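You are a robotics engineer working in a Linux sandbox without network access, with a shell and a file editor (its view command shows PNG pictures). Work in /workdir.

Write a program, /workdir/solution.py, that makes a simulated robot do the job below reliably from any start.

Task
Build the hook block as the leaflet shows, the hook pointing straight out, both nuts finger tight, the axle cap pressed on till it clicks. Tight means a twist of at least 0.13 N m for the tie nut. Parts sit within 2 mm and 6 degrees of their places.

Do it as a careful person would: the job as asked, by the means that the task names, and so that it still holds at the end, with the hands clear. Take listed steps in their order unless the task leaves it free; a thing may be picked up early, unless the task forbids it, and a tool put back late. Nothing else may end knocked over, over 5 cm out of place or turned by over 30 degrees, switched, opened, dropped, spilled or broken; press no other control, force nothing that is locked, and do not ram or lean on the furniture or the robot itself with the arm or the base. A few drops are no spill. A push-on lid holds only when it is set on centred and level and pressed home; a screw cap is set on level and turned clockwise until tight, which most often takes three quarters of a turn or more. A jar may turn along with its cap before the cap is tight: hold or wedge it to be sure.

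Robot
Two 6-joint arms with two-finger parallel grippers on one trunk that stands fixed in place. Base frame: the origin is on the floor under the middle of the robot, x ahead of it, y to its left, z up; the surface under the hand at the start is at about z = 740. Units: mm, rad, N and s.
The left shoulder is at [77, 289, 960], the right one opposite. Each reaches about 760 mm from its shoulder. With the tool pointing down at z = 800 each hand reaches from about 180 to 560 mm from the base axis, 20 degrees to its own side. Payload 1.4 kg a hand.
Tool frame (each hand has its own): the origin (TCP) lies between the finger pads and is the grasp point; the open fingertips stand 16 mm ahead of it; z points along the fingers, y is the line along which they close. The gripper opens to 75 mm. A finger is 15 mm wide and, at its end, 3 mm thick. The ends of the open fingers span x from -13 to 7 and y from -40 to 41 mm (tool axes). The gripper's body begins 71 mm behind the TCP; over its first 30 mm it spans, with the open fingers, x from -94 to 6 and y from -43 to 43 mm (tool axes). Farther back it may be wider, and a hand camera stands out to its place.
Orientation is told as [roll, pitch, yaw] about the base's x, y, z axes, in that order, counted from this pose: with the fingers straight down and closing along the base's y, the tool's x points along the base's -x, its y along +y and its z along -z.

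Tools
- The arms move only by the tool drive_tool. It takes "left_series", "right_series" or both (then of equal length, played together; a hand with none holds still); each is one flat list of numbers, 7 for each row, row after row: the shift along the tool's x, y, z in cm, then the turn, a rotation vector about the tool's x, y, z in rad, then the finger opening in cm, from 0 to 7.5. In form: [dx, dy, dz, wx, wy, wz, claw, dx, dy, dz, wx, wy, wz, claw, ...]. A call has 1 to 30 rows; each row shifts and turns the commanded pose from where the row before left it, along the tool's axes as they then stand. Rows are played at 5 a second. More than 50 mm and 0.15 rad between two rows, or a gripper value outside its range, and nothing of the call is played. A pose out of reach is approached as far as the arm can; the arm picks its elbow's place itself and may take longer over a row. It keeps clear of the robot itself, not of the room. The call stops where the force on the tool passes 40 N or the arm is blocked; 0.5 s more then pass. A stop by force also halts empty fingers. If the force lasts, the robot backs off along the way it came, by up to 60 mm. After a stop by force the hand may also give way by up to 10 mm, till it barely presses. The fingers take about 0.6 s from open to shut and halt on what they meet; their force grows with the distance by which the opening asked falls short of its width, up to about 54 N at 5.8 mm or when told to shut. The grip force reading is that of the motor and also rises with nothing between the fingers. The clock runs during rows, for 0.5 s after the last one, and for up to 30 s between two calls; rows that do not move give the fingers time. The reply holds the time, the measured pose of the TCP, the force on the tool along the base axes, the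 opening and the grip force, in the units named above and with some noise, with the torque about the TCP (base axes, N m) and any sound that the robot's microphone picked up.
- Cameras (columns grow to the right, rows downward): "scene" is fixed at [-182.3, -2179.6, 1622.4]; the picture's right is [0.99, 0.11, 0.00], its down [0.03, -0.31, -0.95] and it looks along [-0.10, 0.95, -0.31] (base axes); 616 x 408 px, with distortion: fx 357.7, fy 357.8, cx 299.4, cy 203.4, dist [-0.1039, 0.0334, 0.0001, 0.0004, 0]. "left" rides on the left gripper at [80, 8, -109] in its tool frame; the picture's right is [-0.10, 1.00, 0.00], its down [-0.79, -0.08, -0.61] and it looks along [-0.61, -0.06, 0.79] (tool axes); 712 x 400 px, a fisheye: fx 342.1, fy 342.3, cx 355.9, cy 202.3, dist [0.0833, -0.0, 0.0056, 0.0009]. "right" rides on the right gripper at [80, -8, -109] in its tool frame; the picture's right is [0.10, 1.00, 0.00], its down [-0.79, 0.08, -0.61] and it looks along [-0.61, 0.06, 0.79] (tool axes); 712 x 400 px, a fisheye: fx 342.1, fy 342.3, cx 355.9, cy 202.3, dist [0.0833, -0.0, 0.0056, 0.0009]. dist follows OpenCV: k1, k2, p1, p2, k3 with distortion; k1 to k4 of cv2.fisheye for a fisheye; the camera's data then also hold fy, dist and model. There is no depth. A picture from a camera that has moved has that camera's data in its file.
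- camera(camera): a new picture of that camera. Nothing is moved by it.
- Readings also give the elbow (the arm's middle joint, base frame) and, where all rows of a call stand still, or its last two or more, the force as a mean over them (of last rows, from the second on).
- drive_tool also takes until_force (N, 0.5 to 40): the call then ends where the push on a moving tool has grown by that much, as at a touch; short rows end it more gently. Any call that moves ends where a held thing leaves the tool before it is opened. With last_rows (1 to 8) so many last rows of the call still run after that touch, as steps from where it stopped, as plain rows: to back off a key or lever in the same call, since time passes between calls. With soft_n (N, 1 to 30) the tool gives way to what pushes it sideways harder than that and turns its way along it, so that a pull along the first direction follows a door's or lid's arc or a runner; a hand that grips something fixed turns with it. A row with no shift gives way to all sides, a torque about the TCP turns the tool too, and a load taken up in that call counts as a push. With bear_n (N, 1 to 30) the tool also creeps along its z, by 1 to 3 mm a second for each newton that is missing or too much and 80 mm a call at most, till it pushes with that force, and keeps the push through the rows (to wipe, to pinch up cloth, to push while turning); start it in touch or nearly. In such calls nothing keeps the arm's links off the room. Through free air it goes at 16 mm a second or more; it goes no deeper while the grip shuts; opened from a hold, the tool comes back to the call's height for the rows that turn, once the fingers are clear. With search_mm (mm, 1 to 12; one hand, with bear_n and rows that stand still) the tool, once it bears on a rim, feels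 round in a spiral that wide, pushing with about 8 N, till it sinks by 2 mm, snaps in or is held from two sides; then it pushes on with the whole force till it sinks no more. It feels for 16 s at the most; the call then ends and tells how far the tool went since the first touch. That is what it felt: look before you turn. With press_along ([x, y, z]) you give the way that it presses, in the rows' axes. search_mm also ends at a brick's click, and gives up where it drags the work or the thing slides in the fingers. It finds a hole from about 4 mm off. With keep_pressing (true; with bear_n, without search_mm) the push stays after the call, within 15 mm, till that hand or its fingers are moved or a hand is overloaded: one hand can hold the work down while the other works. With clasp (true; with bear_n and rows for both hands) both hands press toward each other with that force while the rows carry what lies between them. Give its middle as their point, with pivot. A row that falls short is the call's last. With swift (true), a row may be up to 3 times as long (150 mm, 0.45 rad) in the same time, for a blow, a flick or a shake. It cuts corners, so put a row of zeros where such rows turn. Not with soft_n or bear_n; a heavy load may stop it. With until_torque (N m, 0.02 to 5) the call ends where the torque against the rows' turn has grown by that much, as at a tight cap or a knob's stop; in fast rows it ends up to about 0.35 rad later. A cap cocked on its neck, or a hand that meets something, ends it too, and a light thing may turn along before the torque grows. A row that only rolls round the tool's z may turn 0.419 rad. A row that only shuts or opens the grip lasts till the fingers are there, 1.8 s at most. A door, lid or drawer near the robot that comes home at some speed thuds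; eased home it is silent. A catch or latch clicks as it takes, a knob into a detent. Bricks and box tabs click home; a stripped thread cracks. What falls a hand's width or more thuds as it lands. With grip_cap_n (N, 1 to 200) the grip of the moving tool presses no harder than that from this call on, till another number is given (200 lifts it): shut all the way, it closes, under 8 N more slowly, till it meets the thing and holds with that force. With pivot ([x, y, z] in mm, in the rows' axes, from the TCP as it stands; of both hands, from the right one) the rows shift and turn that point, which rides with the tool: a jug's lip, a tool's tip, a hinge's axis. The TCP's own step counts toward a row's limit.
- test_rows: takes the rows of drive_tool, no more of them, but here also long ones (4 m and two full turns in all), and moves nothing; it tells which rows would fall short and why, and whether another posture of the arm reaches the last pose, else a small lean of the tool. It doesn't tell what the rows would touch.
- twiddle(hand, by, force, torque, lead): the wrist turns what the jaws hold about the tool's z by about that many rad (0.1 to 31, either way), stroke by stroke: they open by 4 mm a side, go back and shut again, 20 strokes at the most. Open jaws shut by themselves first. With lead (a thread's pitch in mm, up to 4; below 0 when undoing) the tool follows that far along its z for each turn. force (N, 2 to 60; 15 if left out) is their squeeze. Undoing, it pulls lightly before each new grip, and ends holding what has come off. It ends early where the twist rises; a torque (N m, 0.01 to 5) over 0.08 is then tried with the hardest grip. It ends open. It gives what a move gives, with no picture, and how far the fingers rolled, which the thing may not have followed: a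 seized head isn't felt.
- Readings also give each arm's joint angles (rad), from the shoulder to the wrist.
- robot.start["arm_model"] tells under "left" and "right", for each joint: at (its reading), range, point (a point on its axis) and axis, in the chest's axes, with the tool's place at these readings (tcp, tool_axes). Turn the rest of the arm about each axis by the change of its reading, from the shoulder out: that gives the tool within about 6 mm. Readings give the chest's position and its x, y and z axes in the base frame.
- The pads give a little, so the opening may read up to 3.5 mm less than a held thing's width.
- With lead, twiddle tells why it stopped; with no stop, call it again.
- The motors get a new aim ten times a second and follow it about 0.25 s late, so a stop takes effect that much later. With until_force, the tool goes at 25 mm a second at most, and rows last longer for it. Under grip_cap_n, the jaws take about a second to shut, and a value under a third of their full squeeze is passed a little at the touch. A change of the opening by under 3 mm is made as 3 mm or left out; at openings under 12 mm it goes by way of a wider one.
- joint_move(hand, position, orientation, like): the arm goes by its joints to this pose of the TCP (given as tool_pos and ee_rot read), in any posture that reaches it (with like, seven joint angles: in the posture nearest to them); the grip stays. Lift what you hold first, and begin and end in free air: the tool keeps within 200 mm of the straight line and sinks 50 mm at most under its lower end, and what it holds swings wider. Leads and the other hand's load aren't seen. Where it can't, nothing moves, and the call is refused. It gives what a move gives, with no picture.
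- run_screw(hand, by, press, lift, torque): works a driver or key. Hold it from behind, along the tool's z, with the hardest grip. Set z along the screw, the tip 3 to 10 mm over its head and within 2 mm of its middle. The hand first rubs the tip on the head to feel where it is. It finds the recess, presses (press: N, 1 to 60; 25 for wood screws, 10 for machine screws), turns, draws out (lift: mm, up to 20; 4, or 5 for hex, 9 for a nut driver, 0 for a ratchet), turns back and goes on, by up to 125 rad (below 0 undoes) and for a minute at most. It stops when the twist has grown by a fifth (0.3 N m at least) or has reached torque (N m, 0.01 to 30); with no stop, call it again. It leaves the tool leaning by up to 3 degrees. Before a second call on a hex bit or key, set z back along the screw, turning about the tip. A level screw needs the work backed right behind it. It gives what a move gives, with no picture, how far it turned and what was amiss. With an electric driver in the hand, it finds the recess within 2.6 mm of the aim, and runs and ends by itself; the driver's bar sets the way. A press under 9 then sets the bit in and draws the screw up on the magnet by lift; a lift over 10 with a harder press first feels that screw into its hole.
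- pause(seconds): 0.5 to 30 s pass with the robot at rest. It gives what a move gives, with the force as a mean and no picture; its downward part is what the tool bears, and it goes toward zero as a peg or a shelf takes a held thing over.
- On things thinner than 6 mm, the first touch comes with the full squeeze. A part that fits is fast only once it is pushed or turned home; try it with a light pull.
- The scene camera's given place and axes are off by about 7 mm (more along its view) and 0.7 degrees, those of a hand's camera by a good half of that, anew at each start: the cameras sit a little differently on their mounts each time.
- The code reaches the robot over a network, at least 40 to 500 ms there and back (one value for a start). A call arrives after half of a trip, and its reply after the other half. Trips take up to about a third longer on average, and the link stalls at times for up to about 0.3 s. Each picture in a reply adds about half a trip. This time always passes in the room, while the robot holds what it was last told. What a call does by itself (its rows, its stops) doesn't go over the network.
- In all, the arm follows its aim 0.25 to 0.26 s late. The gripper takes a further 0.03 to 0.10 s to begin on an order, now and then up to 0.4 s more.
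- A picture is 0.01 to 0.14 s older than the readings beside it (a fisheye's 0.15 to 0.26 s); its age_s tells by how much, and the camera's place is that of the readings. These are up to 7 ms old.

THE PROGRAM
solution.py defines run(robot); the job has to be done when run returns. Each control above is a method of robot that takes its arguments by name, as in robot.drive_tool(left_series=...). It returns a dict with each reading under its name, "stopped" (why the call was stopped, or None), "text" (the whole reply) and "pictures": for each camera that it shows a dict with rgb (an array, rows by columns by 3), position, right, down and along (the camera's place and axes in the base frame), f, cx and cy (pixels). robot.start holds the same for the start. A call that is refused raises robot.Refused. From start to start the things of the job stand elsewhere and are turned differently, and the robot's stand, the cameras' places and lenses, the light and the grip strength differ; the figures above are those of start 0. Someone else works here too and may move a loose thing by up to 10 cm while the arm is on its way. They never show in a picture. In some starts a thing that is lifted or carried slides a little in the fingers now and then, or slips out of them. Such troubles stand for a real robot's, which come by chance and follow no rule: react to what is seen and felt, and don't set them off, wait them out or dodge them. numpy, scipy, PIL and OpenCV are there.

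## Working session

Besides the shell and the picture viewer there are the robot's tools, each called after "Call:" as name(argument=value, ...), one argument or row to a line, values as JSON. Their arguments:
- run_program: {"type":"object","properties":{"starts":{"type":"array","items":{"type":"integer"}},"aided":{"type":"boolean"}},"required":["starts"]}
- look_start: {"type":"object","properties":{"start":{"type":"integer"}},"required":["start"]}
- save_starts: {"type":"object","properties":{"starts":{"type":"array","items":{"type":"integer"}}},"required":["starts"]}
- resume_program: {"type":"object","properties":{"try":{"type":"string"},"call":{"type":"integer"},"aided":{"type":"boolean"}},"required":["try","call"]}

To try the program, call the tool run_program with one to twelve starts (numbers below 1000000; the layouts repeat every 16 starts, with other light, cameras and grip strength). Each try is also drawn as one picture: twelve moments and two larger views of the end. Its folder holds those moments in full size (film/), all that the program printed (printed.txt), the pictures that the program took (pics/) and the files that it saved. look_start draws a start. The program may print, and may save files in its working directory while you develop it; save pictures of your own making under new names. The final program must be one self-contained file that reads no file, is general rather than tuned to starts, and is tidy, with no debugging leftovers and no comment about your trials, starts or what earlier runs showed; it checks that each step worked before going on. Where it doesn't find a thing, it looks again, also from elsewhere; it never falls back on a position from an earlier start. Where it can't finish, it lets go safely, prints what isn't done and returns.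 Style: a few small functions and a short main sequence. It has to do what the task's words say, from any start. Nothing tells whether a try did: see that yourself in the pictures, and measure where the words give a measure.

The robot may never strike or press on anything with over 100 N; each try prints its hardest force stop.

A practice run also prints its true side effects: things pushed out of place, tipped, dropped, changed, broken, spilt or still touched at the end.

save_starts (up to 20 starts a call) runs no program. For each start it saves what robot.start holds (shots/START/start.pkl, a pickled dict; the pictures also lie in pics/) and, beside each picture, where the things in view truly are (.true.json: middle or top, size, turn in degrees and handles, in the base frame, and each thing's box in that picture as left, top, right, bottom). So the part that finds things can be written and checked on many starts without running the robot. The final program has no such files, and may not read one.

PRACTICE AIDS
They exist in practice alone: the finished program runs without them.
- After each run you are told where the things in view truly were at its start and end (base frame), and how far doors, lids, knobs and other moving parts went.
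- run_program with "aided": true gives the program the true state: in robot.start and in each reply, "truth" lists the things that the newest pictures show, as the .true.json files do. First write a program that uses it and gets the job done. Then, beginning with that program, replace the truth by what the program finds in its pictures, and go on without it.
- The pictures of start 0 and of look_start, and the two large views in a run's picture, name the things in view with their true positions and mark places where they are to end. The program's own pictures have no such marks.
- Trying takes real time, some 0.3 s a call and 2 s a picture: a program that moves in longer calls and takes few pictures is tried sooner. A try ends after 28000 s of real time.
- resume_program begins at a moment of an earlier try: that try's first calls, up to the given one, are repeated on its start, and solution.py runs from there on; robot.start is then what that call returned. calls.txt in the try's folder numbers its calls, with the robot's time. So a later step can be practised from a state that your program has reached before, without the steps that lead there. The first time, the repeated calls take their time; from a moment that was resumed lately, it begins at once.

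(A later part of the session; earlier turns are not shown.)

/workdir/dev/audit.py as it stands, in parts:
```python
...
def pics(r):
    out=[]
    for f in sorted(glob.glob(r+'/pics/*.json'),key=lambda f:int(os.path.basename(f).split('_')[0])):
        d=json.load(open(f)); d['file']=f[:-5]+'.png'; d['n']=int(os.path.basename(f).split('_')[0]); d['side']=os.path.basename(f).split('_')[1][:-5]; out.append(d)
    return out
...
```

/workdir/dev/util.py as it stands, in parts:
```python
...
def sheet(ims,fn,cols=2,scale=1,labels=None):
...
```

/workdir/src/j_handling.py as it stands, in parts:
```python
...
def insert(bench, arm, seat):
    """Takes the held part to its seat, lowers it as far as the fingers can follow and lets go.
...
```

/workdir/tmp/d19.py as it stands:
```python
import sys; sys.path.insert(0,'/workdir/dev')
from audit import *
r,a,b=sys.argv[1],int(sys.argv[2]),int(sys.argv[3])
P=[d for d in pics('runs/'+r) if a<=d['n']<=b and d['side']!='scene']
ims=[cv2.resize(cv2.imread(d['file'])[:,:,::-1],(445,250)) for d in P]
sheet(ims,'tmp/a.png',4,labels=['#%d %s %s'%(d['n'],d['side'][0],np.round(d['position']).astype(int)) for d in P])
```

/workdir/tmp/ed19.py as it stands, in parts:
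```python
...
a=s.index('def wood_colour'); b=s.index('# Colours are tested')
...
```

```bash
cd /workdir && sed -n 120,142p runs/067_start296/calls.txt; ls runs/067_start296 runs/067_start296/film; cat runs/067_start296/pics/150_left.json | head -c 1500; echo; cat src/d_arm.py
```

```text
120 266.1 s camera
121 268.0 s drive_tool
122 274.8 s drive_tool
123 279.8 s drive_tool
124 279.9 s camera
125 282.1 s drive_tool
126 285.3 s drive_tool
127 290.8 s drive_tool
128 290.9 s camera
129 295.4 s drive_tool
130 295.5 s camera
131 302.0 s drive_tool
132 302.1 s camera
133 309.1 s drive_tool
134 309.2 s camera
135 313.8 s drive_tool
136 313.9 s camera
137 316.6 s drive_tool
138 316.7 s camera
139 319.3 s drive_tool
140 319.4 s camera
141 323.3 s drive_tool
142 323.4 s camera
runs/067_start296:
calls.txt
film
film.png
pics
printed.txt
solution.py

runs/067_start296/film:
00_0s.png
01_23s.png
02_54s.png
03_74s.png
04_134s.png
05_159s.png
06_204s.png
07_243s.png
08_309s.png
09_366s.png
10_457s.png
11_527s.png
{"position": [495.7, -3.5, 986.8], "right": [0.4579, -0.8887, 0.0231], "down": [-0.7792, -0.3886, 0.4919], "along": [-0.4281, -0.2432, -0.8704], "f": 342.1, "cx": 355.9, "cy": 202.3, "fy": 342.3, "dist": [0.0833, -0.0, 0.0056, 0.0009], "model": "fisheye", "age_s": 0.176}
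# ---------------------------------------------------------------- arms

DOWN = pose(turn=np.diag([-1., 1, -1]))
JOINTS = [0, 1, 3, 4, 5, 6]
TIP = 16.0
OPEN = 75.0
TRAVEL_HEIGHT = 155.0
BEAM = pose((0, 0, 800)), 166, 440, 0, 58  # the robot's base, which overhangs the table, in its own frame


class Arm:
    """An arm and its camera. Its readings are off; a Kalman filter learns by how much from views of the jig.

    The filter's state: a step of the base (6), a step of the flange (6), the joints' offsets (6),
    their give under weight (6), a shift that grows as the elbow straightens (3) and their play at the moment (6).
    """
    PLAY = .004
    DOUBT = np.diag(np.square([.008, .008, .08, 40, 40, 5] + [.006] * 3 + [1] * 3 + [.02, .03, .04, .06, .04, .06]
                              + [0, .02, .02, .02, .02, 0] + [10, 4, 5] + [PLAY] * 6))

    def __init__(self, robot, side):
        self.robot, self.side, self.sign = robot, side, 1 if side == 'left' else -1
        model, chest = robot.start['arm_model'][side], np.array(robot.start['chest position'])
        self.zero, self.range = np.array(model['at'])[JOINTS], np.array(model['range'])[JOINTS] + (.1, -.1)
        self.axes, self.points = unit(np.array(model['axis'])[JOINTS]), np.array(model['point'])[JOINTS] + chest
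        self.flange = pose(model['tcp'] + chest, Rotation.from_matrix(np.transpose(model['tool_axes'])).as_matrix())
        self.mount = pose((80, 8 * self.sign, -109),
                          Rotation.from_euler('xyz', [-37.7, 0, 90 + 5.6 * self.sign], degrees=True).as_matrix())
        self.base = pose((0, 0, -740))
        self.state, self.doubt = np.zeros(33), self.DOUBT
        self.hue, self.opening, self.failed, self.clicked = np.ones(3), OPEN, [], False
        self.kind, self.span, self.match = None, 0, 0.
        self.grip = self.taken = self.held = np.eye(4)
        self.take(robot.start)
        self.q_seen = self.q

    def take(self, reply):
        """Keeps the readings of a reply."""
        self.reply = reply
        turn = Rotation.from_euler('xyz', reply[self.side + '_ee_rot']).as_matrix()
        self.reading = pose(reply[self.side + '_tool_pos'], turn) @ DOWN
        self.q = np.array(reply[self.side + '_joint angles'])[JOINTS]
        self.width = reply[self.side + '_gripper_width']
        self.clicked |= any(sound in str(reply.get('heard')) for sound in ('snap', 'click'))

    def chain(self, q):
        """The tool's pose as it would be read at these joint angles, and how it moves with each joint."""
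        turns = Rotation.from_rotvec(((q - self.zero)[..., None] * self.axes).reshape(-1, 3)).as_matrix()
        links = np.tile(np.eye(4), q.shape + (1, 1))
        links[..., :3, :3] = turns.reshape(q.shape + (3, 3))
        links[..., :3, 3] = self.points - np.einsum('...jab,jb->...ja', links[..., :3, :3], self.points)
        for j in range(1, 6):
            links[..., j, :, :] = links[..., j - 1, :, :] @ links[..., j, :, :]
        T = links[..., 5, :, :] @ self.flange
        axes = np.einsum('...jab,jb->...ja', links[..., :3, :3], self.axes)
        points = np.einsum('...jab,jb->...ja', links[..., :3, :3], self.points) + links[..., :3, 3]
        return T, np.concatenate([axes, np.cross(axes, T[..., None, :3, 3] - points)], -1)

    def true_pose(self, q, state=None):
        s = self.state if state is None else state
        T, motion = self.chain(q)
        weight = T[..., None, :3, :3] @ (-40, 0, -110)
        lever = (motion[..., 3:] + np.cross(motion[..., :3], weight))[..., 2] / 400
        fading = np.exp(-norm(q - self.q_seen, axis=-1, keepdims=True))
        true = self.chain(q + s[12:18] + s[18:24] * lever + s[27:] * fading)[0]
        true[..., :3, 3] += s[24:27] * np.maximum(0, 1.5 - q[..., 2:3])
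        return nudged(self.base, s[:6]) @ true @ pose(s[9:12], s[6:9])

    def tool(self, q=None, reading=None):
        """Where the tool truly is."""
        q, reading = (self.q, self.reading) if q is None else (q, reading)
        return self.true_pose(q) @ inv(self.chain(q)[0]) @ reading

    def solve(self, goals):
        """Joint angles for each of these tool poses, and whether they reach it."""
        goals = np.asarray(goals)
        x, y = np.moveaxis((inv(self.base) @ goals)[..., :2, :], -2, 0)
        away, across = x[..., 3] + 1j * y[..., 3] - complex(*self.points[0, :2]), y[..., 1] - 1j * x[..., 1]
        q = np.tile([0, .6, 1.5, 1, 1.57, 0], away.shape + (1,))
        q[..., 0], q[..., 5] = -self.sign * np.angle([away, away / across])
        scale, (low, high) = np.repeat([1, 1 / 200], 3), self.range.T
        for _ in range(25):
            T = self.true_pose(q)
            miss = np.stack([rotvec(goals @ inv(T)), (goals - T)[..., :3, 3]], -2) @ self.base[:3, :3]
            miss = (miss.reshape(q.shape) * scale)[..., None]
            if abs(miss).max() < 1e-4:
                break
            motion = self.chain(q)[1] * scale
            motion *= np.where((motion @ miss)[..., 0] < 0, q > low, q < high)[..., None]
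            damping = (1e-3 + .1 * norm(miss, axis=-2, keepdims=True)) * np.eye(6)
            step = np.linalg.solve(motion @ motion.swapaxes(-1, -2) + damping, motion @ miss)[..., 0]
            q = np.clip(q + step / np.maximum(1, 2 * abs(step).max(-1, keepdims=True)), low, high)
        return q, norm(self.true_pose(q) - goals, axis=(-1, -2)) < .3

    def learn(self, view, q, solids):
        """Fits the jig in a view taken at q; corrects the view and the filter. Returns how well it matched."""
        fading = np.r_[np.ones(27), np.full(6, np.exp(-norm(q - self.q_seen) - .05))]
        self.state, self.q_seen = self.state * fading, q
        self.doubt = self.doubt * np.outer(fading, fading) + np.diag((1 - fading ** 2) * self.PLAY ** 2)
        before = self.true_pose(q)
        effect = np.array([gap(np.eye(4), before @ inv(self.true_pose(q, self.state + step)))
                           for step in np.eye(33) * 1e-5]).T * 1e5
        doubt = effect @ self.doubt @ effect.T + spread(3e-4, 3e-4, .1, .1)
        search = int(np.clip(4 * np.sqrt(doubt[3, 3] + doubt[4, 4]), 8, 40))
        reaches = (12, 8, 6, 4, 3, 2, 1.5, 1.5) if search > 15 else (5, 4, 3, 2, 1.5, 1.5)
        T, match, told = view.fit(jig_outline, np.eye(4), doubt, solids, search, reaches=reaches)
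        if match > .35:
            step, self.doubt = fuse(self.doubt @ effect.T, doubt, gap(np.eye(4), T), told, self.doubt)
            self.state = self.state + step
            view.T = inv(T) @ view.T
        return match

    def find_fingers(self, pictures):
        """Learns from the fingers' outlines where the camera sits on the hand."""
        shifts = []
        for picture in pictures:
            view = View(picture, DOWN @ self.mount, self.hue)
            fits = [view.fit(lambda eye: finger_outline(OPEN), DOWN, spread(.004, .004, 6, 6), search=30,
                             start=raised(DOWN, z), reaches=(6, 4, 3, 2, 1.5)) for z in (-10, -3, 3, 10)]
            shifts.append(max(fits, key=lambda fit: fit[1])[:2])
        shifts = [gap(DOWN, T) for T, match in shifts if match > .9 * max(match for _, match in shifts)]
        self.mount = inv(nudged(DOWN, np.mean(shifts, axis=0))) @ DOWN @ self.mount

    def view(self, picture, tool, width):
        """A picture as a view, with the hand's own pixels marked."""
        view = View(picture, tool @ self.mount, self.hue)
        slices = finger_slices() + (0, width / 2, 0)
        pieces = [np.vstack(pair) * (1, side, 1) for pair in zip(slices, slices[1:]) for side in (1, -1)]
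        pieces.append([(x, y, z) for x in (-90, 7) for y in (-50, 0, 50) for z in (-60, -75)])
        for piece in pieces:
            view.hide(carry(tool, piece))
        view.free = cv2.erode(view.free, np.ones((7, 7), np.uint8), borderValue=0)
        return view

    def drive(self, goals, pace=32, rest=2, **options):
        """Drives through these poses, given as they would be read. Returns whether it stopped early."""
        rows, at = [], self.reading
        for goal in goals:
            shift, turn = (inv(at) @ goal)[:3, 3], rotvec(inv(at) @ goal)
            count = int(max(norm(shift), norm(turn) * 280) / pace) + 1
            rows += [[*(shift @ pose(turn=turn * k / count)[:3, :3] / count / 10), *(turn / count)] for k in range(count)]
            at = goal
        rows += [[0] * 6] * rest
        for first in range(0, len(rows), 30):
            series = [float(value) for row in rows[first:first + 30] for value in (*row, self.opening / 10)]
            self.take(self.robot.drive_tool(**{self.side + '_series': series}, **options))
            if self.reply['stopped'] or 'out of reach' in self.reply['text']:
                return True
        return False

    def as_read(self, T):
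        return self.chain(self.solve(T)[0])[0]

    def go(self, T, within=.6):
        """Goes to a true pose. Each approach ends downwards, so the joints' friction acts as in a further descent."""
        goal = self.as_read(T)
        for share in 1, .8, .5, .5:
            aim = nudged(self.reading, share * gap(self.reading, goal))
            if self.drive([raised(aim, 6), aim], 10):
                raise Trouble('the arm was stopped')
            if norm(gap(self.reading, goal) * (100, 100, 100, 1, 1, .5)) < within:
                break

    def shift(self, by, pace=8, **options):
        """Shifts the tool from where it was last sent."""
        return self.drive([self.as_read(pose(by) @ self.tool())], pace, **options)

    def outside(self, T):
        """A pose moved ahead as far as the fingertips need to pass the robot's base on their way up or down."""
        corners = [(x, y, TIP) for x in (-7, 7) for y in (-41, 41)]
        tips = [carry(frame, corners) for frame in (inv(self.base) @ T, self.as_read(T))]
        return pose((max(0, BEAM[1] + 10 - np.min(tips, (0, 1))[0]), 0, 0)) @ T

    def lift(self, height):
        low = self.outside(raised(self.tool(), 30))
        self.drive(self.as_read([low, raised(low, height - 30)]), 11)

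    def rise(self):
        """Lifts the hand clear of the studs."""
        self.lift(max(30, STUD_TOP + TIP + 20 - self.tool()[2, 3]))

    def stir(self, radius, depth):
        """Goes down in small circles, so that a chamfer finds its hole before the push grows."""
        share = np.linspace(0, 1, 29)[1:]
        angle, wide = share * 8 * np.pi, radius * np.minimum(1, 7 * np.minimum(share, 1 - share))
        shifts = np.c_[wide * np.cos(angle), wide * np.sin(angle), -depth * share]
        return self.drive([pose(by) @ self.reading for by in shifts])

    def jaws(self, opening, force=None):
        self.opening = opening
        self.drive([], rest=3 if force else 2, **({'grip_cap_n': force} if force else {}))

    def press(self, force, rest=6, **options):
        """Creeps straight down till it bears on something with this force."""
        return self.drive([], rest=rest, bear_n=force, press_along=(-self.tool()[2, :3]).tolist(), **options)

    def holds(self):
        return self.kind is not None and -5 < self.width - self.span < 4

    def load(self):
        """The pose of the part in the fingers."""
        return self.tool() @ self.held

    def gauge(self, level):
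        """Corrects the held part's distance from the camera, knowing that it rests on this level."""
        T = self.load()
        sight = unit(T[:3, 3] - (self.tool() @ self.mount)[:3, 3])
        shift = sight * sight[2] / (sight[2] ** 2 + .08) * np.clip(level - T[2, 3], -6, 6)
        self.held = self.taken = inv(self.tool()) @ pose(shift) @ T

    def heading(self, place):
        """The direction from the shoulder to a place."""
        x, y = place[:2] - carry(self.base, self.points[0])[:2]
        return np.arctan2(y, x)

    def drawn_in(self, T, elbow=.85):
        """A pose drawn in towards the shoulder as far as the arm needs, and the joint angles for it."""
        outward = spin(self.heading(T[:3, 3]))[:3, 0]
        poses = [pose(-far * outward) @ T for far in range(0, 200, 10)]
        q, reached = self.solve(poses)
        first = ((q[:, 2] > elbow) & reached | (q[:, 2] > 1.6)).argmax()
        return poses[first], q[first]

    def travel(self, T):
        """Goes to a true pose by way of the travelling height."""
        T = self.outside(T)
        first, last = (self.drawn_in(raised(end, max(0, TRAVEL_HEIGHT - end[2, 3])), .3)[1] for end in (self.tool(), T))
        way = self.chain(np.linspace(first, last, int(abs(last - first).max() / .3) + 2))[0]
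        way[:, 2, 3] = np.linspace(way[0, 2, 3], way[-1, 2, 3], len(way))
        if self.drive([*way, self.as_read(T)]):
            raise Trouble('the arm was stopped on its way')

    def snap(self):
        """A picture, with the readings that belong to it."""
        return self.robot.camera(camera=self.side)['pictures'][self.side], self.q, self.reading

    def look(self):
        return self.view(self.snap()[0], self.tool(), self.width)

    def park(self):
        self.travel(self.base @ pose((220, 470 * self.sign, 960)) @ DOWN)
```

View /workdir/runs/067_start296/pics/150_left.png

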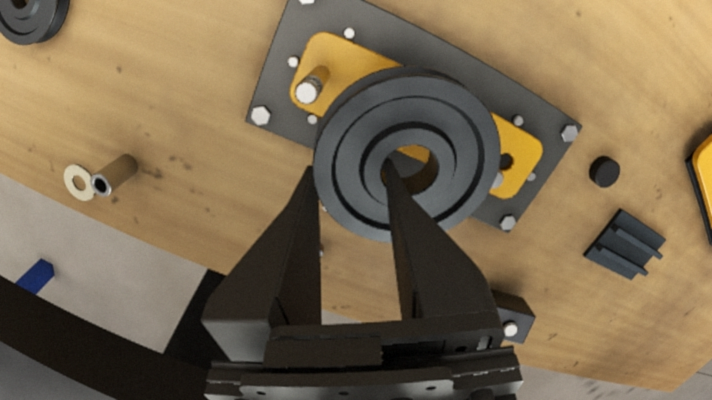

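```bash
cd /workdir && cat tmp/d20.py; cat dev/audit.py; cat > tmp/d21.py <<'E'
import sys; sys.path.insert(0,'/workdir/dev')
from audit import *
ev=[a.split(':') for a in sys.argv[2:]]
ims=[];labs=[]
for s,n in ev:
    P=[d for d in pics('runs/%s_start%s'%(sys.argv[1],s)) if d['n']<int(n) and d['side']!='scene'][-6:]
    for d in P:
        ims.append(cv2.resize(cv2.imread(d['file'])[:,:,::-1],(320,180))); labs.append('%s #%d %s'%(s,d['n'],d['side'][0]))
sheet(ims,'tmp/a.png',6,labels=labs)
E
python3 tmp/d21.py 067 290:94 291:337 291:463 292:192 293:101 293:202 295:144 295:272 295:644 297:286 299:61
```

```text
import sys; sys.path.insert(0,'/workdir/dev')
from audit import *
r=sys.argv[1]; N=[int(a) for a in sys.argv[2:]]
P=[d for d in pics('runs/'+r) if d['n'] in N and d['side']!='scene']
ims=[cv2.resize(cv2.imread(d['file'])[:,:,::-1],(445,250)) for d in P]
sheet(ims,'tmp/a.png',4,labels=['#%d %s %s'%(d['n'],d['side'][0],np.round(d['position']).astype(int)) for d in P])
# audit.py NNN : from the saved pictures of clean runs: look-round tours and the checks of each axle step
import sys,glob,json,os,numpy as np,cv2
sys.path.insert(0,'/workdir/dev')
from util import sheet
JIG={0:(415,-129),1:(365,-29),2:(415,-129),3:(515,-79),8:(465,-79),9:(415,-129),10:(365,-79),11:(415,-129),12:(415,-79),13:(465,-29),14:(465,-79),15:(365,-179)}
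def pics(r):
    out=[]
    for f in sorted(glob.glob(r+'/pics/*.json'),key=lambda f:int(os.path.basename(f).split('_')[0])):
        d=json.load(open(f)); d['file']=f[:-5]+'.png'; d['n']=int(os.path.basename(f).split('_')[0]); d['side']=os.path.basename(f).split('_')[1][:-5]; out.append(d)
    return out
if __name__=='__main__':
  for r in sorted(glob.glob(f'runs/{sys.argv[1]}_start*')):
    P=[d for d in pics(r) if d['side']!='scene' and d['n']>0]
    print(r,len(P),' '.join('%d%s'%(d['n'],d['side'][0]) for d in P[18:] if d['position'][2]>1000 and d['position'][2]>1035))
```

View /workdir/tmp/a.png

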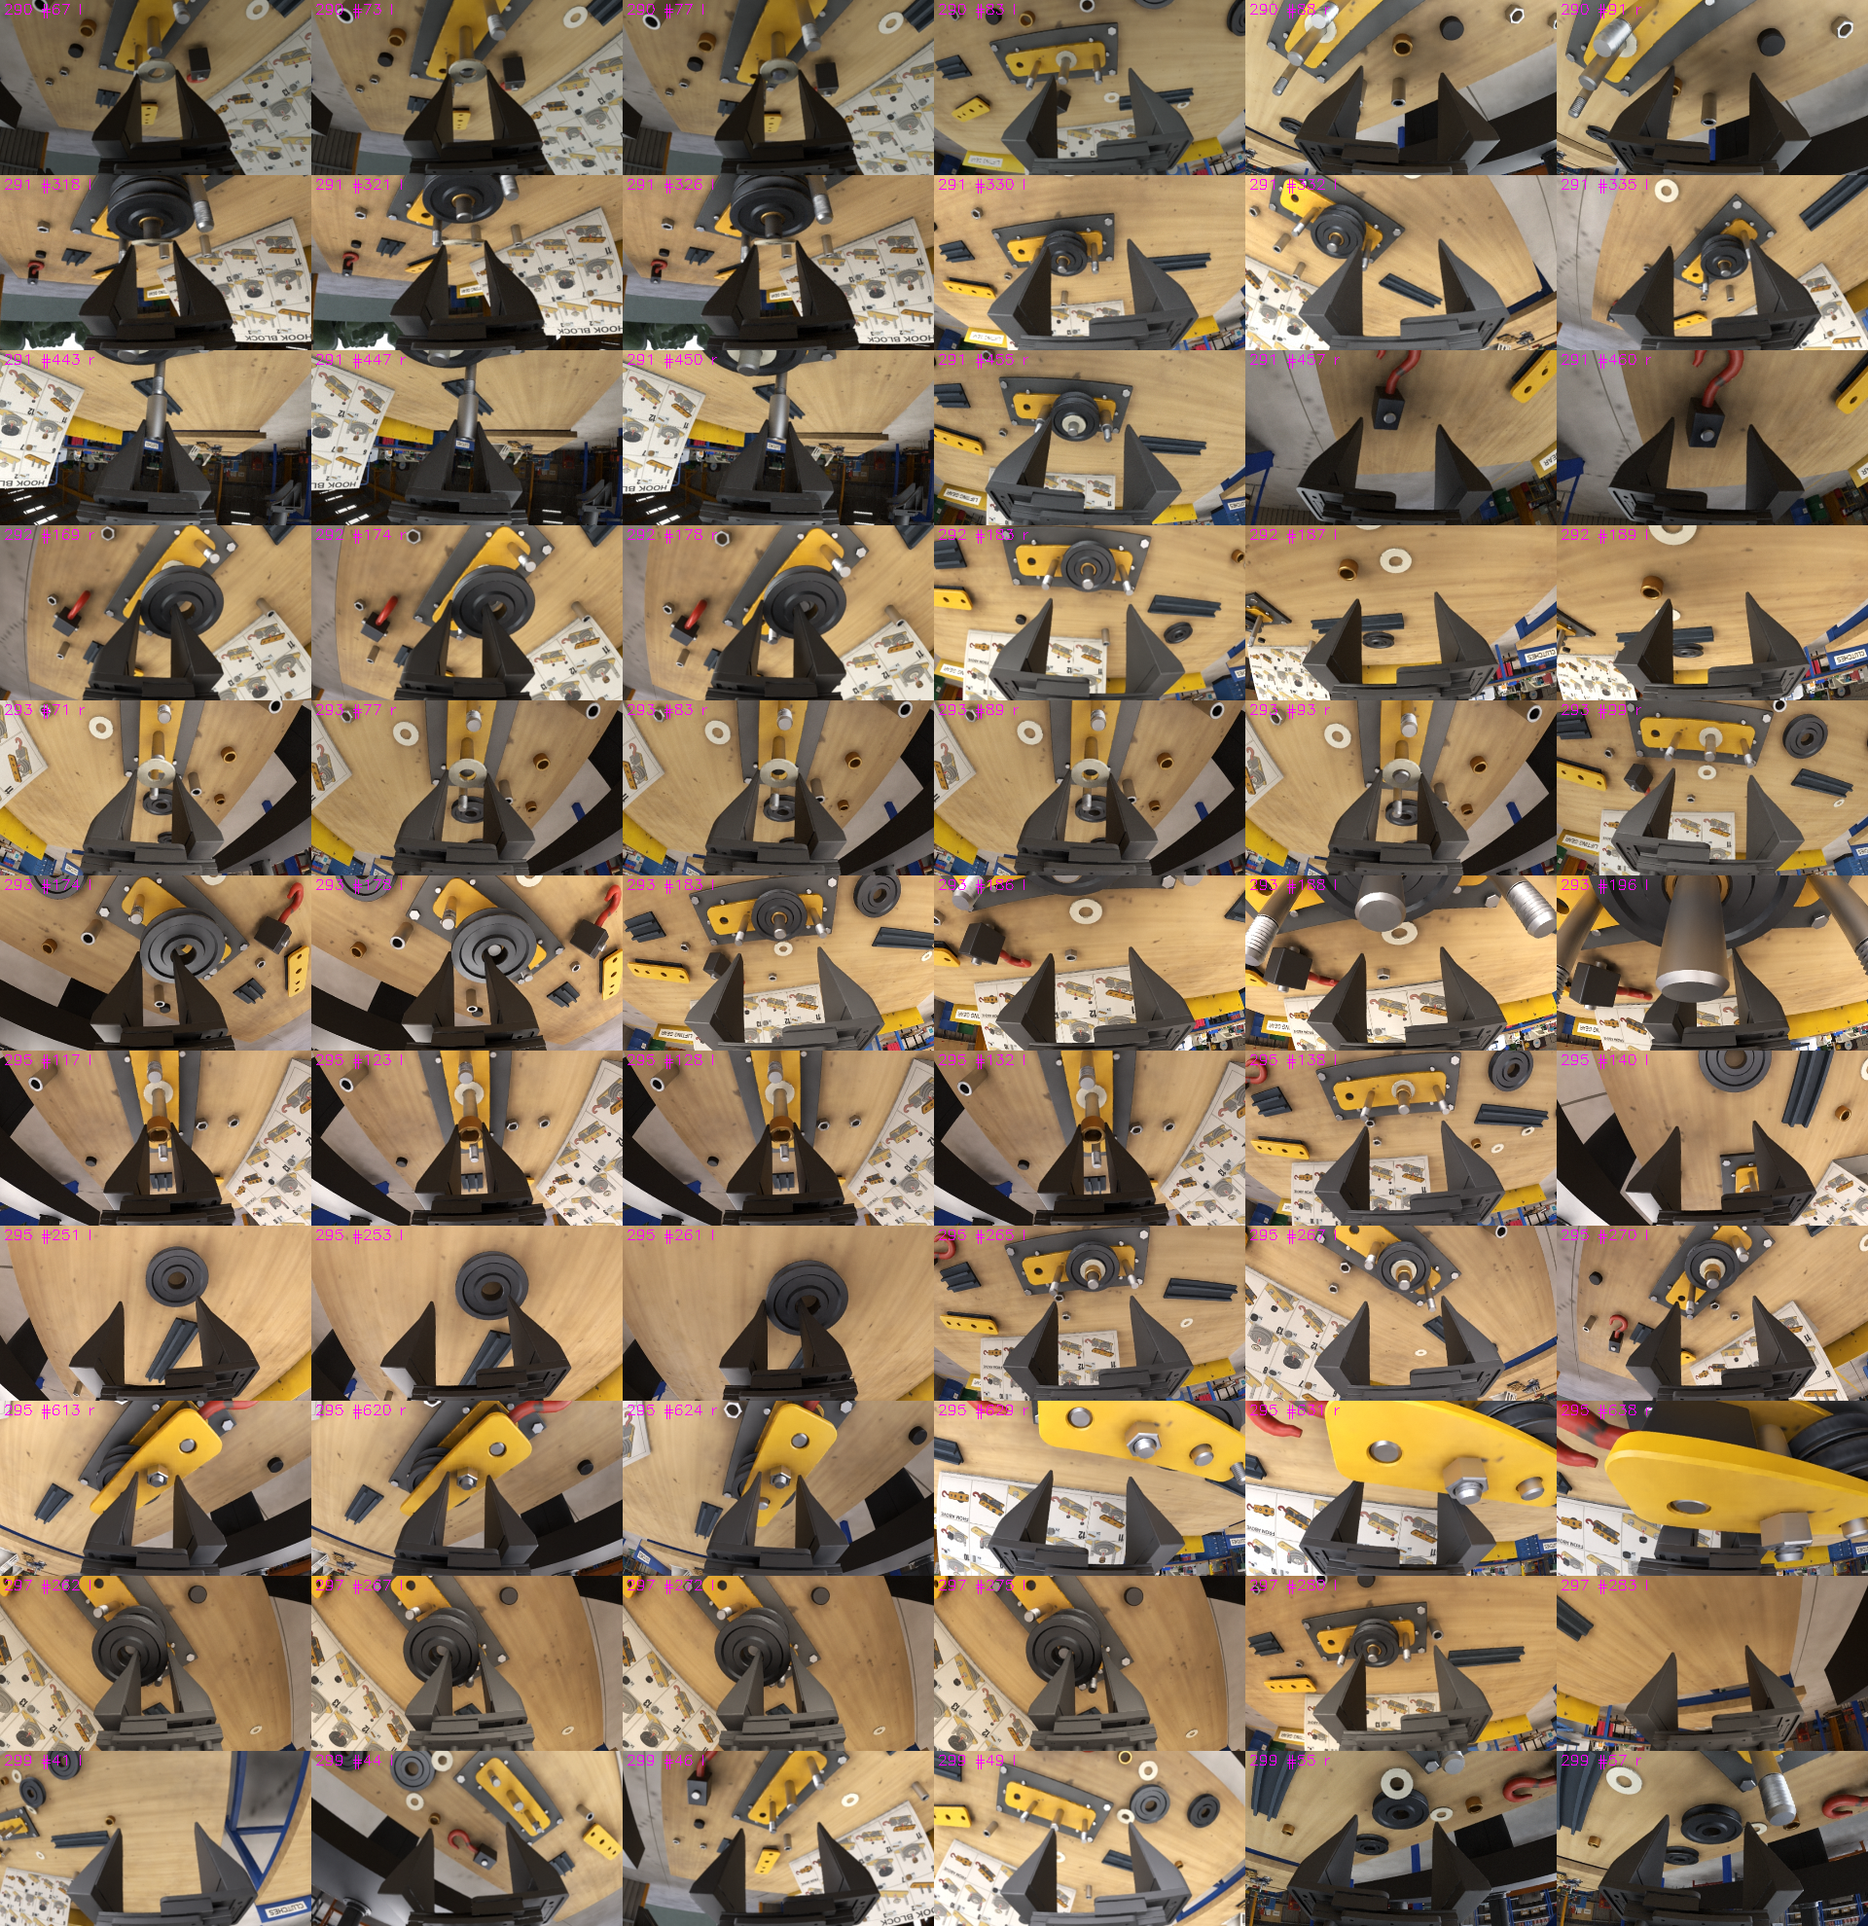

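```bash
cd /workdir; python3 tmp/d19.py 067_start291 270 330; cp tmp/a.png tmp/b.png; python3 tmp/d20.py 067_start293 186 188 196 213 215 216 217 218 219 220 221 222 223 224 225 226 227 228 229 230 231 232 233 234 235 236 237 238 239 240; cp tmp/a.png tmp/c.png; python3 tmp/d19.py 067_start295 654 700
```

```text
(no output)
```

View /workdir/tmp/b.png

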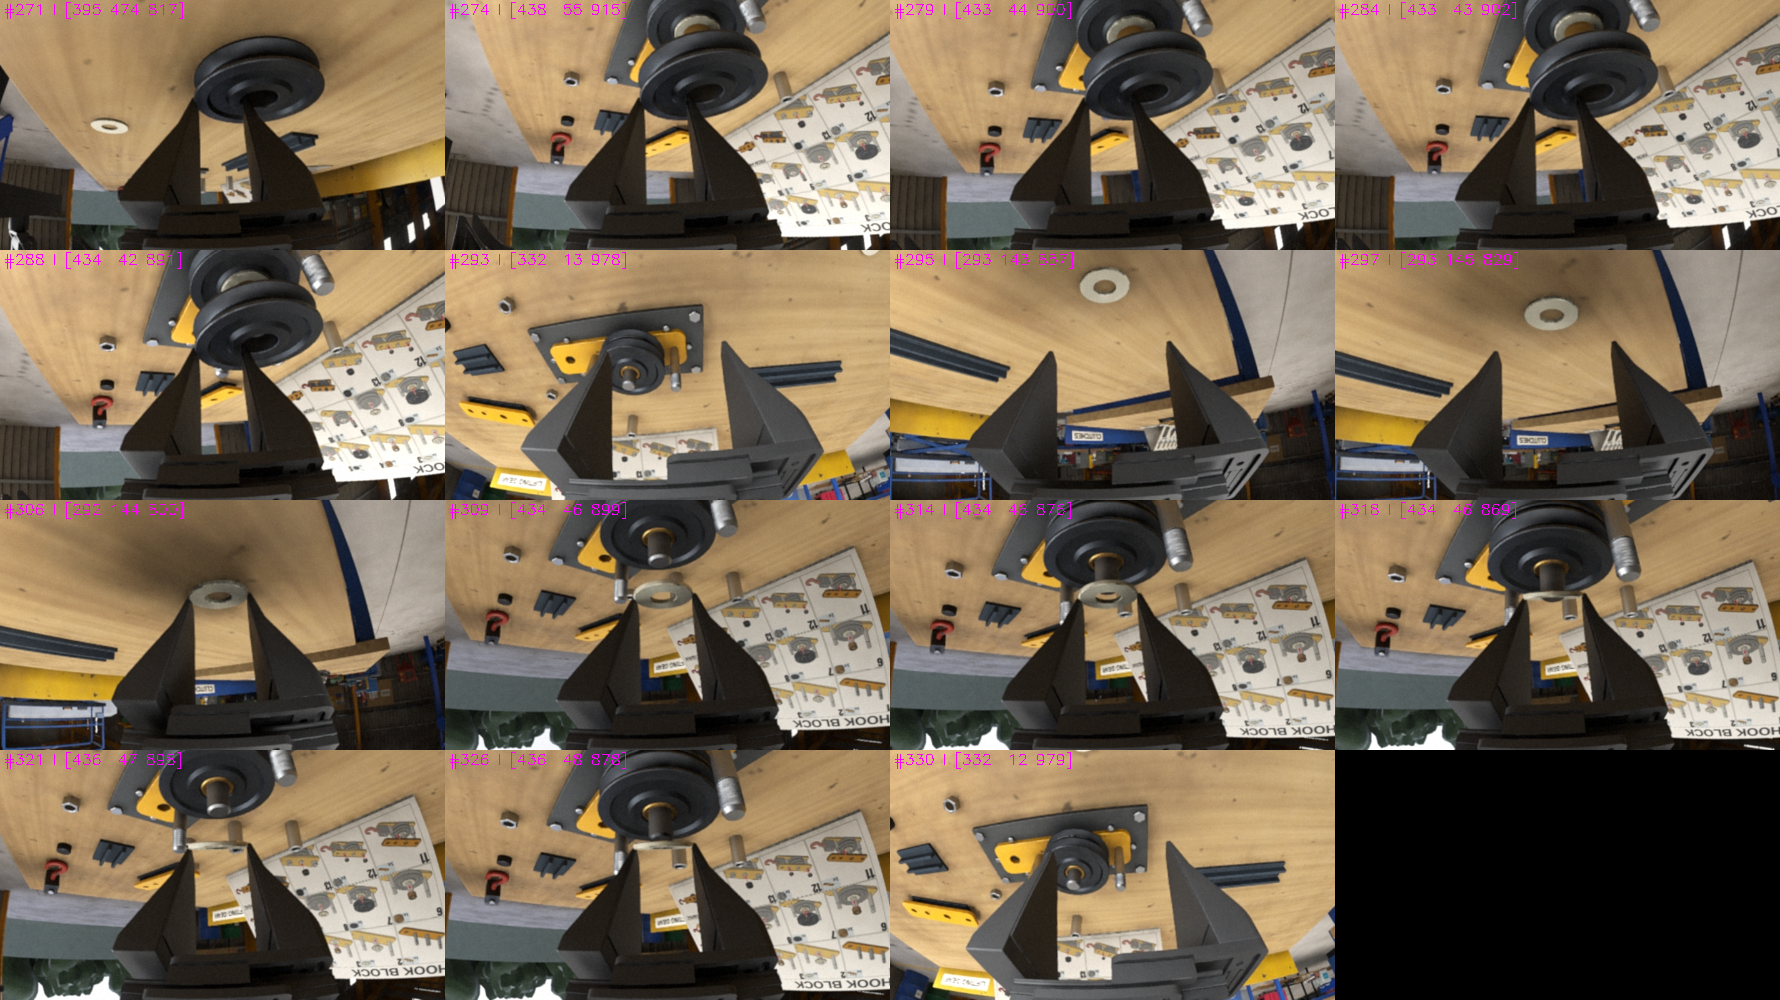

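View /workdir/tmp/c.png

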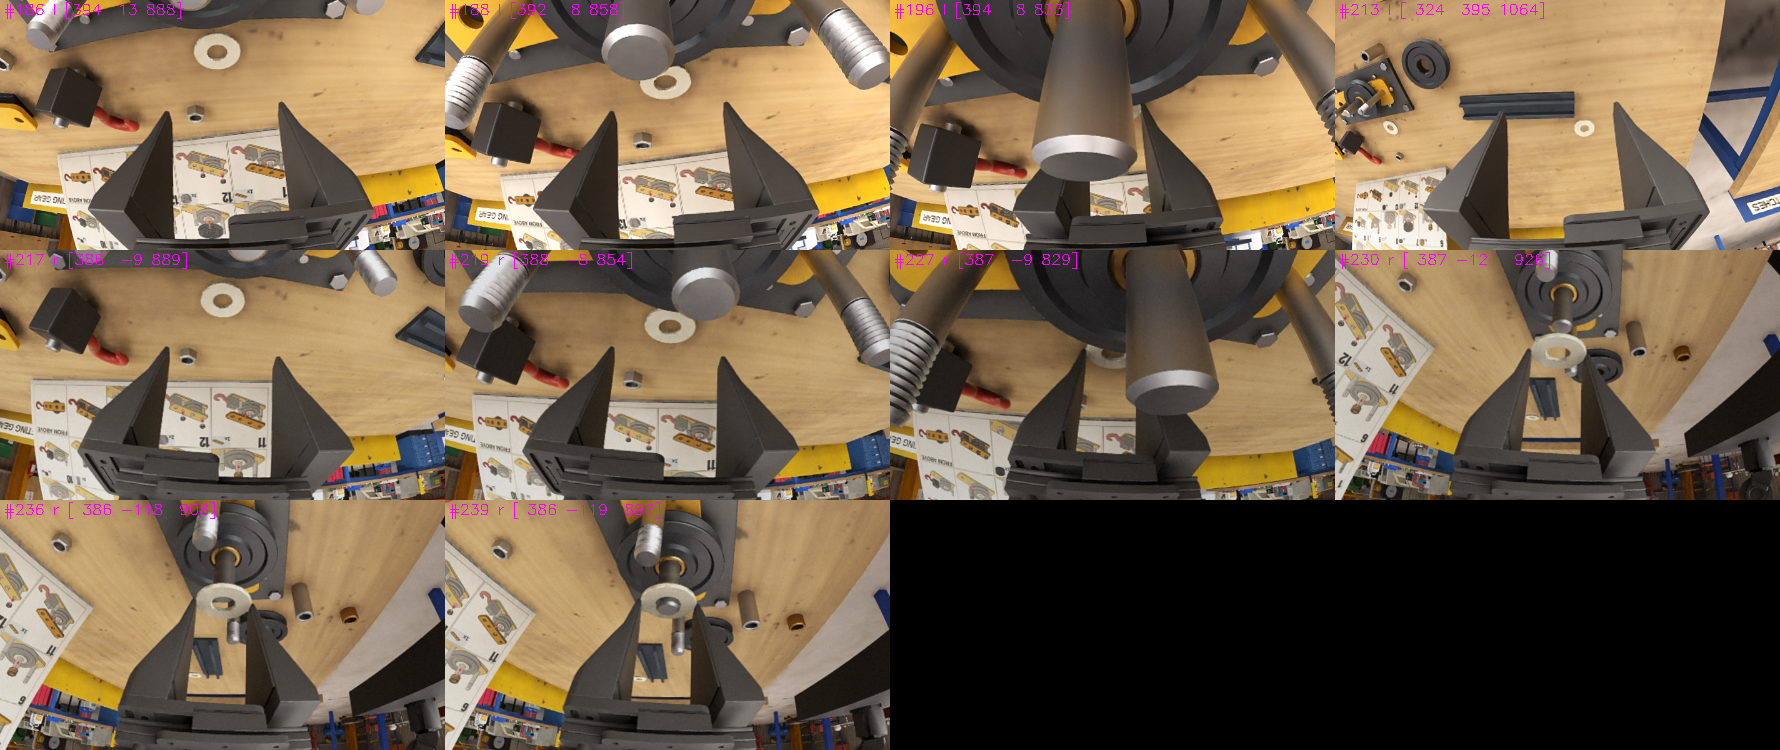

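View /workdir/tmp/a.png

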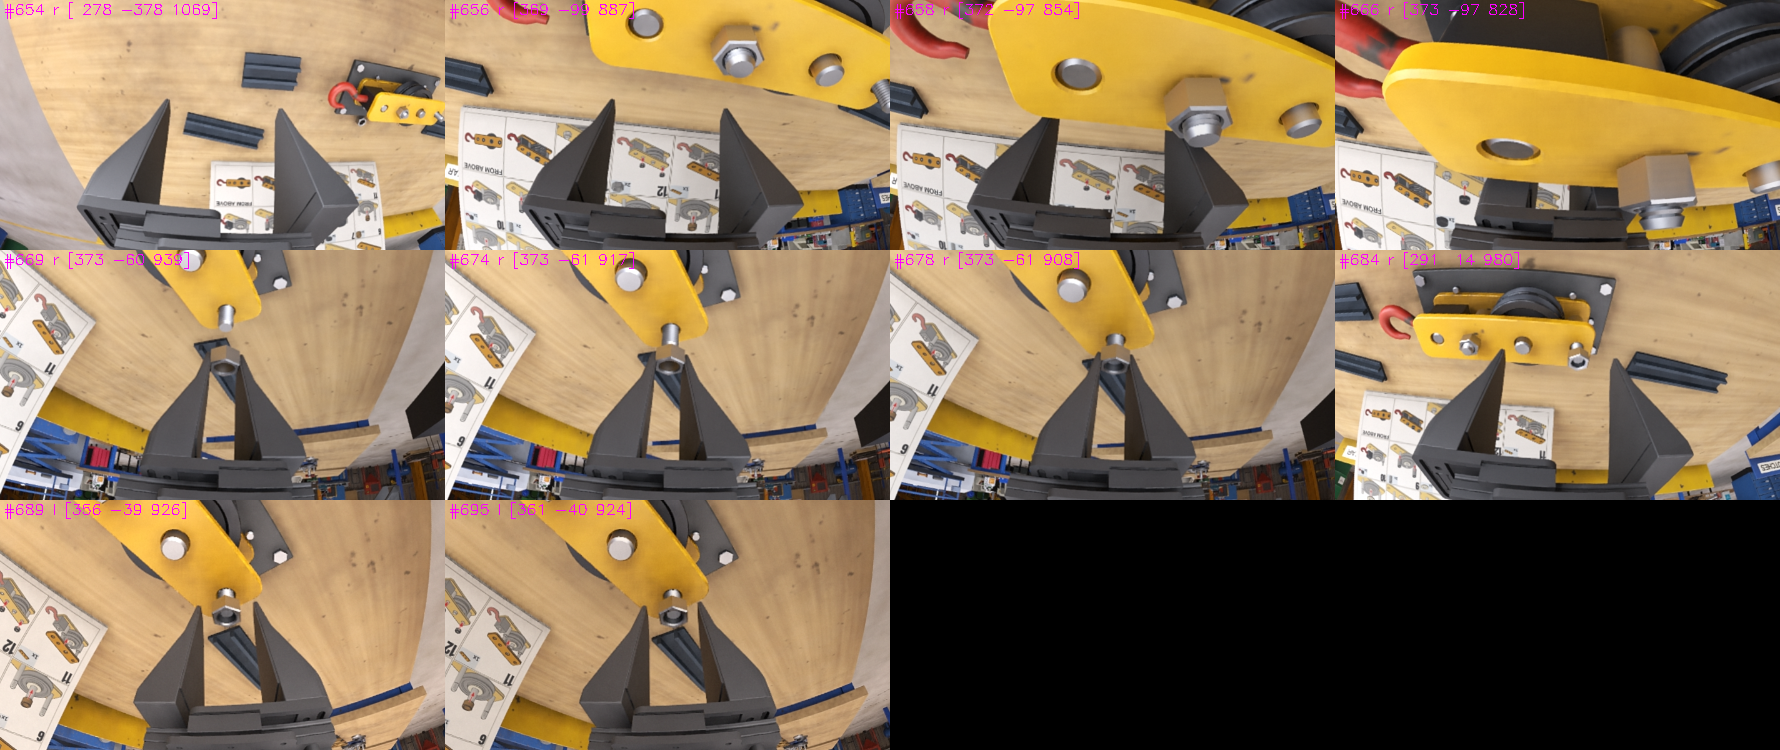

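```bash
cd /workdir; cp -r src tmp/src_067; cat src/c_view.py; cat dev/mk.sh dev/x7.py dev/x13.py
```

```text
# ---------------------------------------------------------------- pictures

CELL = 2
GROUND = np.stack([*np.mgrid[-210:340:CELL, -600:600:CELL], np.full((275, 600), 8.)], -1)


def with_hue(rgb, hue, tolerance):
    """The pixels that have a hue, which is a colour divided by its blue, as far as glare lets it show."""
    pixels = rgb[(rgb[..., 2] > 42) & (rgb[..., 2] < 245)]
    return pixels[abs(pixels / np.minimum(255, pixels[:, 2:] * hue) - 1).max(1) < tolerance]


def wood_hue(pictures):
    """The hue of the table's wood as a camera shows it: the commonest warm one."""
    rgb = np.vstack([cv2.blur(picture['rgb'], (3, 3))[::10, ::10] for picture in pictures])
    hues = (np.array([red * green, green, 1]) for red in np.arange(.9, 1.45, .02) for green in np.arange(1.14, 1.7, .02))
    return max(hues, key=lambda hue: len(with_hue(rgb, hue, .04)))


# Colours are tested on a picture's tint: its colour divided by that of the table's wood.

def grey(red, green, blue):
    return blue > 1.22 * red


def white(red, green, blue):
    return (blue > 1.22 * red) & (red > .8)


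def dark(red, green, blue):
    return (red < .55) | (red + green + blue < 1.9)


def charcoal(red, green, blue):
    return (blue > 1.22 * red) & (red < .65)


def bronze(red, green, blue):
    return blue < .8 * red


def yellow(red, green, blue):
    return (blue < green - .26) & (green > .8) & (red < 1.35 * green)


def scarlet(red, green, blue):
    return (red > 1.45 * green) & (blue > .8 * green)


def bare(red, green, blue):
    return (abs(blue - red) < .2 * red) & (red > .55)


class View:
    """A hand camera's picture, with the camera's pose."""

    def __init__(self, picture, T, hue):
        self.T, self.lens = T, np.array(picture['dist'])
        self.focal = np.array([picture['f'], picture['fy']])
        self.middle = np.array([picture['cx'], picture['cy']])
        self.rgb, self.soft = picture['rgb'], cv2.GaussianBlur(picture['rgb'], (0, 0), .8)
        self.wood = np.float32(hue * np.median([110, *with_hue(self.soft[::4, ::4], hue, .17)[:, 2]]))
        self.free = np.ones(self.rgb.shape[:2], np.uint8)

    def project(self, points):
        p = carry(inv(self.T), points)
        r = np.hypot(p[..., :1], p[..., 1:2]) + 1e-9
        angle = np.arctan2(r, p[..., 2:])
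        return self.middle + self.focal * p[..., :2] / r * angle * np.polyval([*self.lens[::-1], 1], angle ** 2)

    def on_level(self, pixels, z):
        """Where the rays through these pixels meet the level z."""
        flat = (np.asarray(pixels, float) - self.middle) / self.focal
        angle = r = norm(flat, axis=-1, keepdims=True) + 1e-9
        for _ in range(10):
            angle = r / np.polyval([*self.lens[::-1], 1], angle ** 2)
        rays = np.concatenate([flat / r * np.sin(angle), np.cos(angle)], -1) @ self.T[:3, :3].T
        return self.T[:3, 3] + rays * (self.T[2, 3] - z) / np.maximum(-rays[..., 2:], 1e-3)

    def hide(self, points):
        """Rules out the pixels that a convex body with these corners covers."""
        cv2.fillConvexPoly(self.free, cv2.convexHull(self.project(points).round().astype(np.int32)), 0)

    def has(self, colour, pixels=None):
        """Which of some pixels, or of all, show a colour. What glare cuts off is made up to wood, or to white."""
        rgb = self.soft if pixels is None else self.sample(self.soft, pixels)
        tint = rgb / self.wood
        tint = np.maximum(tint, (rgb > 250) * tint.max(-1, keepdims=True).clip(0, 1) * (1, 1, 1.3))
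        return colour(*np.moveaxis(tint + .02, -1, 0))

    def contours(self, colour, closing=3):
        mask = cv2.morphologyEx(self.has(colour) * self.free, cv2.MORPH_CLOSE, np.ones((closing, closing), np.uint8))
        return cv2.findContours(mask, cv2.RETR_EXTERNAL, cv2.CHAIN_APPROX_NONE)[0]

    def ground(self):
        return np.float32(self.project(GROUND))

    def spots(self, colour, least, most, areas):
        """The pixels in the middle of the patches of a colour, within any of some areas of the ground,
        whose half width in mm is between these bounds."""
        mask, middles = np.zeros_like(self.free), set()
        for contour in self.contours(colour, 5):
            small = np.ptp(self.on_level(contour[:, 0], 8), axis=0).max() < 2.5 * most + 20
            cv2.drawContours(mask, [cv2.convexHull(contour) if small else contour], 0, 1, -1)
        for area in areas:
            depth = CELL * cv2.distanceTransform(self.sample(mask, self.ground) * area, cv2.DIST_L2, 5)
            count, labels = cv2.connectedComponents(np.uint8(depth > least))
            cores = (labels == k for k in range(1, count))
            middles |= {tuple(GROUND[core].mean(0)) for core in cores if depth[core].max() < most}
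        return [self.project(middle) for middle in sorted(middles)]

    @staticmethod
    def sample(image, pixels):
        return cv2.remap(image, np.atleast_3d(pixels.astype(np.float32)).reshape(len(pixels), -1, 2), None,
                         cv2.INTER_LINEAR).reshape(pixels.shape[:-1] + image.shape[2:])

    def colours(self, pixels):
        return self.sample(self.rgb, pixels) * (170 / self.wood[0].clip(0, 255))

    def shows(self, points, solids=()):
        """Which points are in the picture, and hidden neither by the hand nor by one of the solids."""
        seen = self.sample(self.free, self.project(points)) > 0
        sight = points[:, None] + unit(self.T[:3, 3] - points)[:, None] * np.arange(0, 130, 3.)[:, None]
        for solid in solids:
            if distance_to(solid, sight[:, ::10]).min() < 20:
                distance = distance_to(solid, sight)
                seen &= (distance.min(1) > 1.5) | (abs(distance[:, 0]) < 1.5) & (distance.min(1) > -2)
        return seen

    def normals(self, T, outline):
        pixels = self.project(carry(T, outline[:, :3]))
        along = unit(self.project(carry(T, outline[:, :3] + .1 * outline[:, 3:6])) - pixels)
        return pixels, along[:, ::-1] * (1, -1)

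    def steps(self, pixels, inward, cue, reach):
        """How strong an edge there is at each half pixel along the normals."""
        offsets = np.arange(-reach - 2, reach + 2.1, .5)
        profile = self.colours(pixels[:, None] + offsets[:, None] * inward[:, None])
        slope = 2 * gaussian_filter1d(profile, 1.4, axis=1, order=1)
        return offsets, np.where(cue.any(1)[:, None], (slope * cue[:, None]).sum(2), norm(slope, axis=2) / 1.5)

    def edges(self, T, outline, reach):
        """The edge nearest to each point of the outline: its pixel, normal and weight."""
        pixels, inward = self.normals(T, outline)
        offsets, strength = self.steps(pixels, inward, outline[:, 6:], reach)
        left, middle, right = strength[:, 2:-4], strength[:, 3:-3], strength[:, 4:-2]
        peaks = np.where((middle >= left) & (middle > right), middle.clip(0), 0)
        best = np.arange(len(pixels)), (np.sqrt(peaks) * np.exp(-.5 * (offsets[3:-3] / reach) ** 2)).argmax(1)
        fine = (left - right)[best] / np.minimum((left - 2 * middle + right)[best], -1e-6) / 4
        found = pixels + (offsets[3:-3][best[1]] + fine.clip(-.5, .5))[:, None] * inward
        return found, inward, ((peaks[best] - 2) / 8).clip(0, 1)

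    def slide(self, T, outline, reach, doubt):
        """The pose shifted, in the likeliest way, to where in the picture the outline matches best."""
        pixels, inward = self.normals(T, outline)
        grid = np.arange(-reach, reach + .1, 1 if reach < 12 else 2)
        shifts = np.stack(np.meshgrid(grid, grid), -1).reshape(-1, 2)
        places = pixels[:, None] + shifts
        slope = (self.colours(places + inward[:, None]) - self.colours(places - inward[:, None])) / 2
        cue = outline[:, None, 6:]
        strength = np.where(cue.any(2), (slope * cue).sum(2), norm(slope, axis=2) / 1.5)
        match = np.tanh(strength.clip(0) / 15).mean(0) * (1 - .1 * (shifts ** 2).sum(1) / reach ** 2)
        middle = carry(T, outline[:, :3].mean(0))
        slope = self.project(middle + np.eye(3)) - self.project(middle)
        link = doubt[3:, 3:] @ slope
        return pose(link @ np.linalg.solve(slope.T @ link, shifts[match.argmax()])) @ T

    def fit(self, shape, guess, doubt, solids=(), search=0, start=None, reaches=(4, 3, 2, 1.5, 1.5)):
        """Fits a shape's pose. Returns it, the share of its edges that match, and what the picture tells of it."""
        T = guess if start is None else start
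        outline = shape(carry(inv(T), self.T[:3, 3]))
        outline = outline[self.shows(carry(T, outline[:, :3]), solids)]
        if len(outline) < 12:
            return guess, 0., np.zeros((6, 6))
        if search:
            return self.fit(shape, guess, doubt, solids, 0, self.slide(T, outline, search, doubt), reaches)
        trust = inv(doubt)
        for reach in reaches:
            found, inward, weight = self.edges(T, outline, reach)
            for _ in range(2):
                trials = np.array([carry(nudged(T, step), outline[:, :3]) for step in np.eye(7, 6, -1) * 1e-4])
                miss = ((self.project(trials) - found) * inward).sum(2)
                slope, miss = (miss[1:] - miss[0]) * 1e4, miss[0]
                weighted = slope * weight / (1 + (3 * miss / reach) ** 2) / reach ** 2
                told = weighted @ slope.T
                T = nudged(T, -np.linalg.solve(told + trust, weighted @ miss + trust @ gap(guess, T)))
        return T, (weight * np.exp(-miss ** 2)).sum() / (len(miss) + 4), told


#!/bin/sh
# mk.sh "dev/xN.py more.py" [run step]
cd /workdir; cat src/[a-y]_*.py dev/devlib.py $1 > solution.py
if [ -n "$2" ]; then echo "RESUME=('$2',$3)" >> solution.py; grep "CHECKPOINT $3 " runs/$2/trace.txt; else echo "RESUME=None" >> solution.py; fi
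python3 -m py_compile solution.py
def run(robot):
    robot=Spy(robot)
    try:
        if RESUME: b=load_bench(robot,*RESUME); robot.n=int(open(f'/workdir/runs/{RESUME[0]}/trace.txt').read().split(f'CHECKPOINT {RESUME[1]} call ')[1].split()[0])
        else: b=Bench(robot); b.survey(); tr('LOOSE',[(p.kind.name,*p.T[:3,3].round().tolist(),round(float(p.score),2)) for p in b.loose])
        save(b,len(b.built))
        for k,seat in list(enumerate(SEATS))[len(b.built):]:
            STEP[0]=seat.kind.name; tr('STEP',k,seat.kind.name,rss())
            build(b,seat); save(b,k+1)
        STEP[0]='crosshead'; tr('STEP 14 hook'); straighten(b,SEATS[9]); print('DONE')
    except Exception as e: print('FAILED',repr(e)); tr(traceback.format_exc()[-600:])
    try: withdraw(b)
    except Exception: traceback.print_exc()
    tr('cpu',time.process_time(),rss()); dump()
def run(robot):
    robot=Spy(robot)
    try:
        b=load_bench(robot,'065_start278',10); robot.n=464; b.busy=b.arms[1]; b.loose=[p for p in b.loose if p.kind is not CHEEK]
        seat=SEATS[10]; STEP[0]=seat.kind.name; tr('STEP',10,seat.kind.name); JIG[0]=np.array([365.,-79,740])
        for _ in range(5):
            b.search(seat.kind)
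            if fetch(b,seat) and settle(b,seat): print('DONE'); break
    except Exception as e: print('FAILED',repr(e)); tr(traceback.format_exc()[-600:])
    dump()
```

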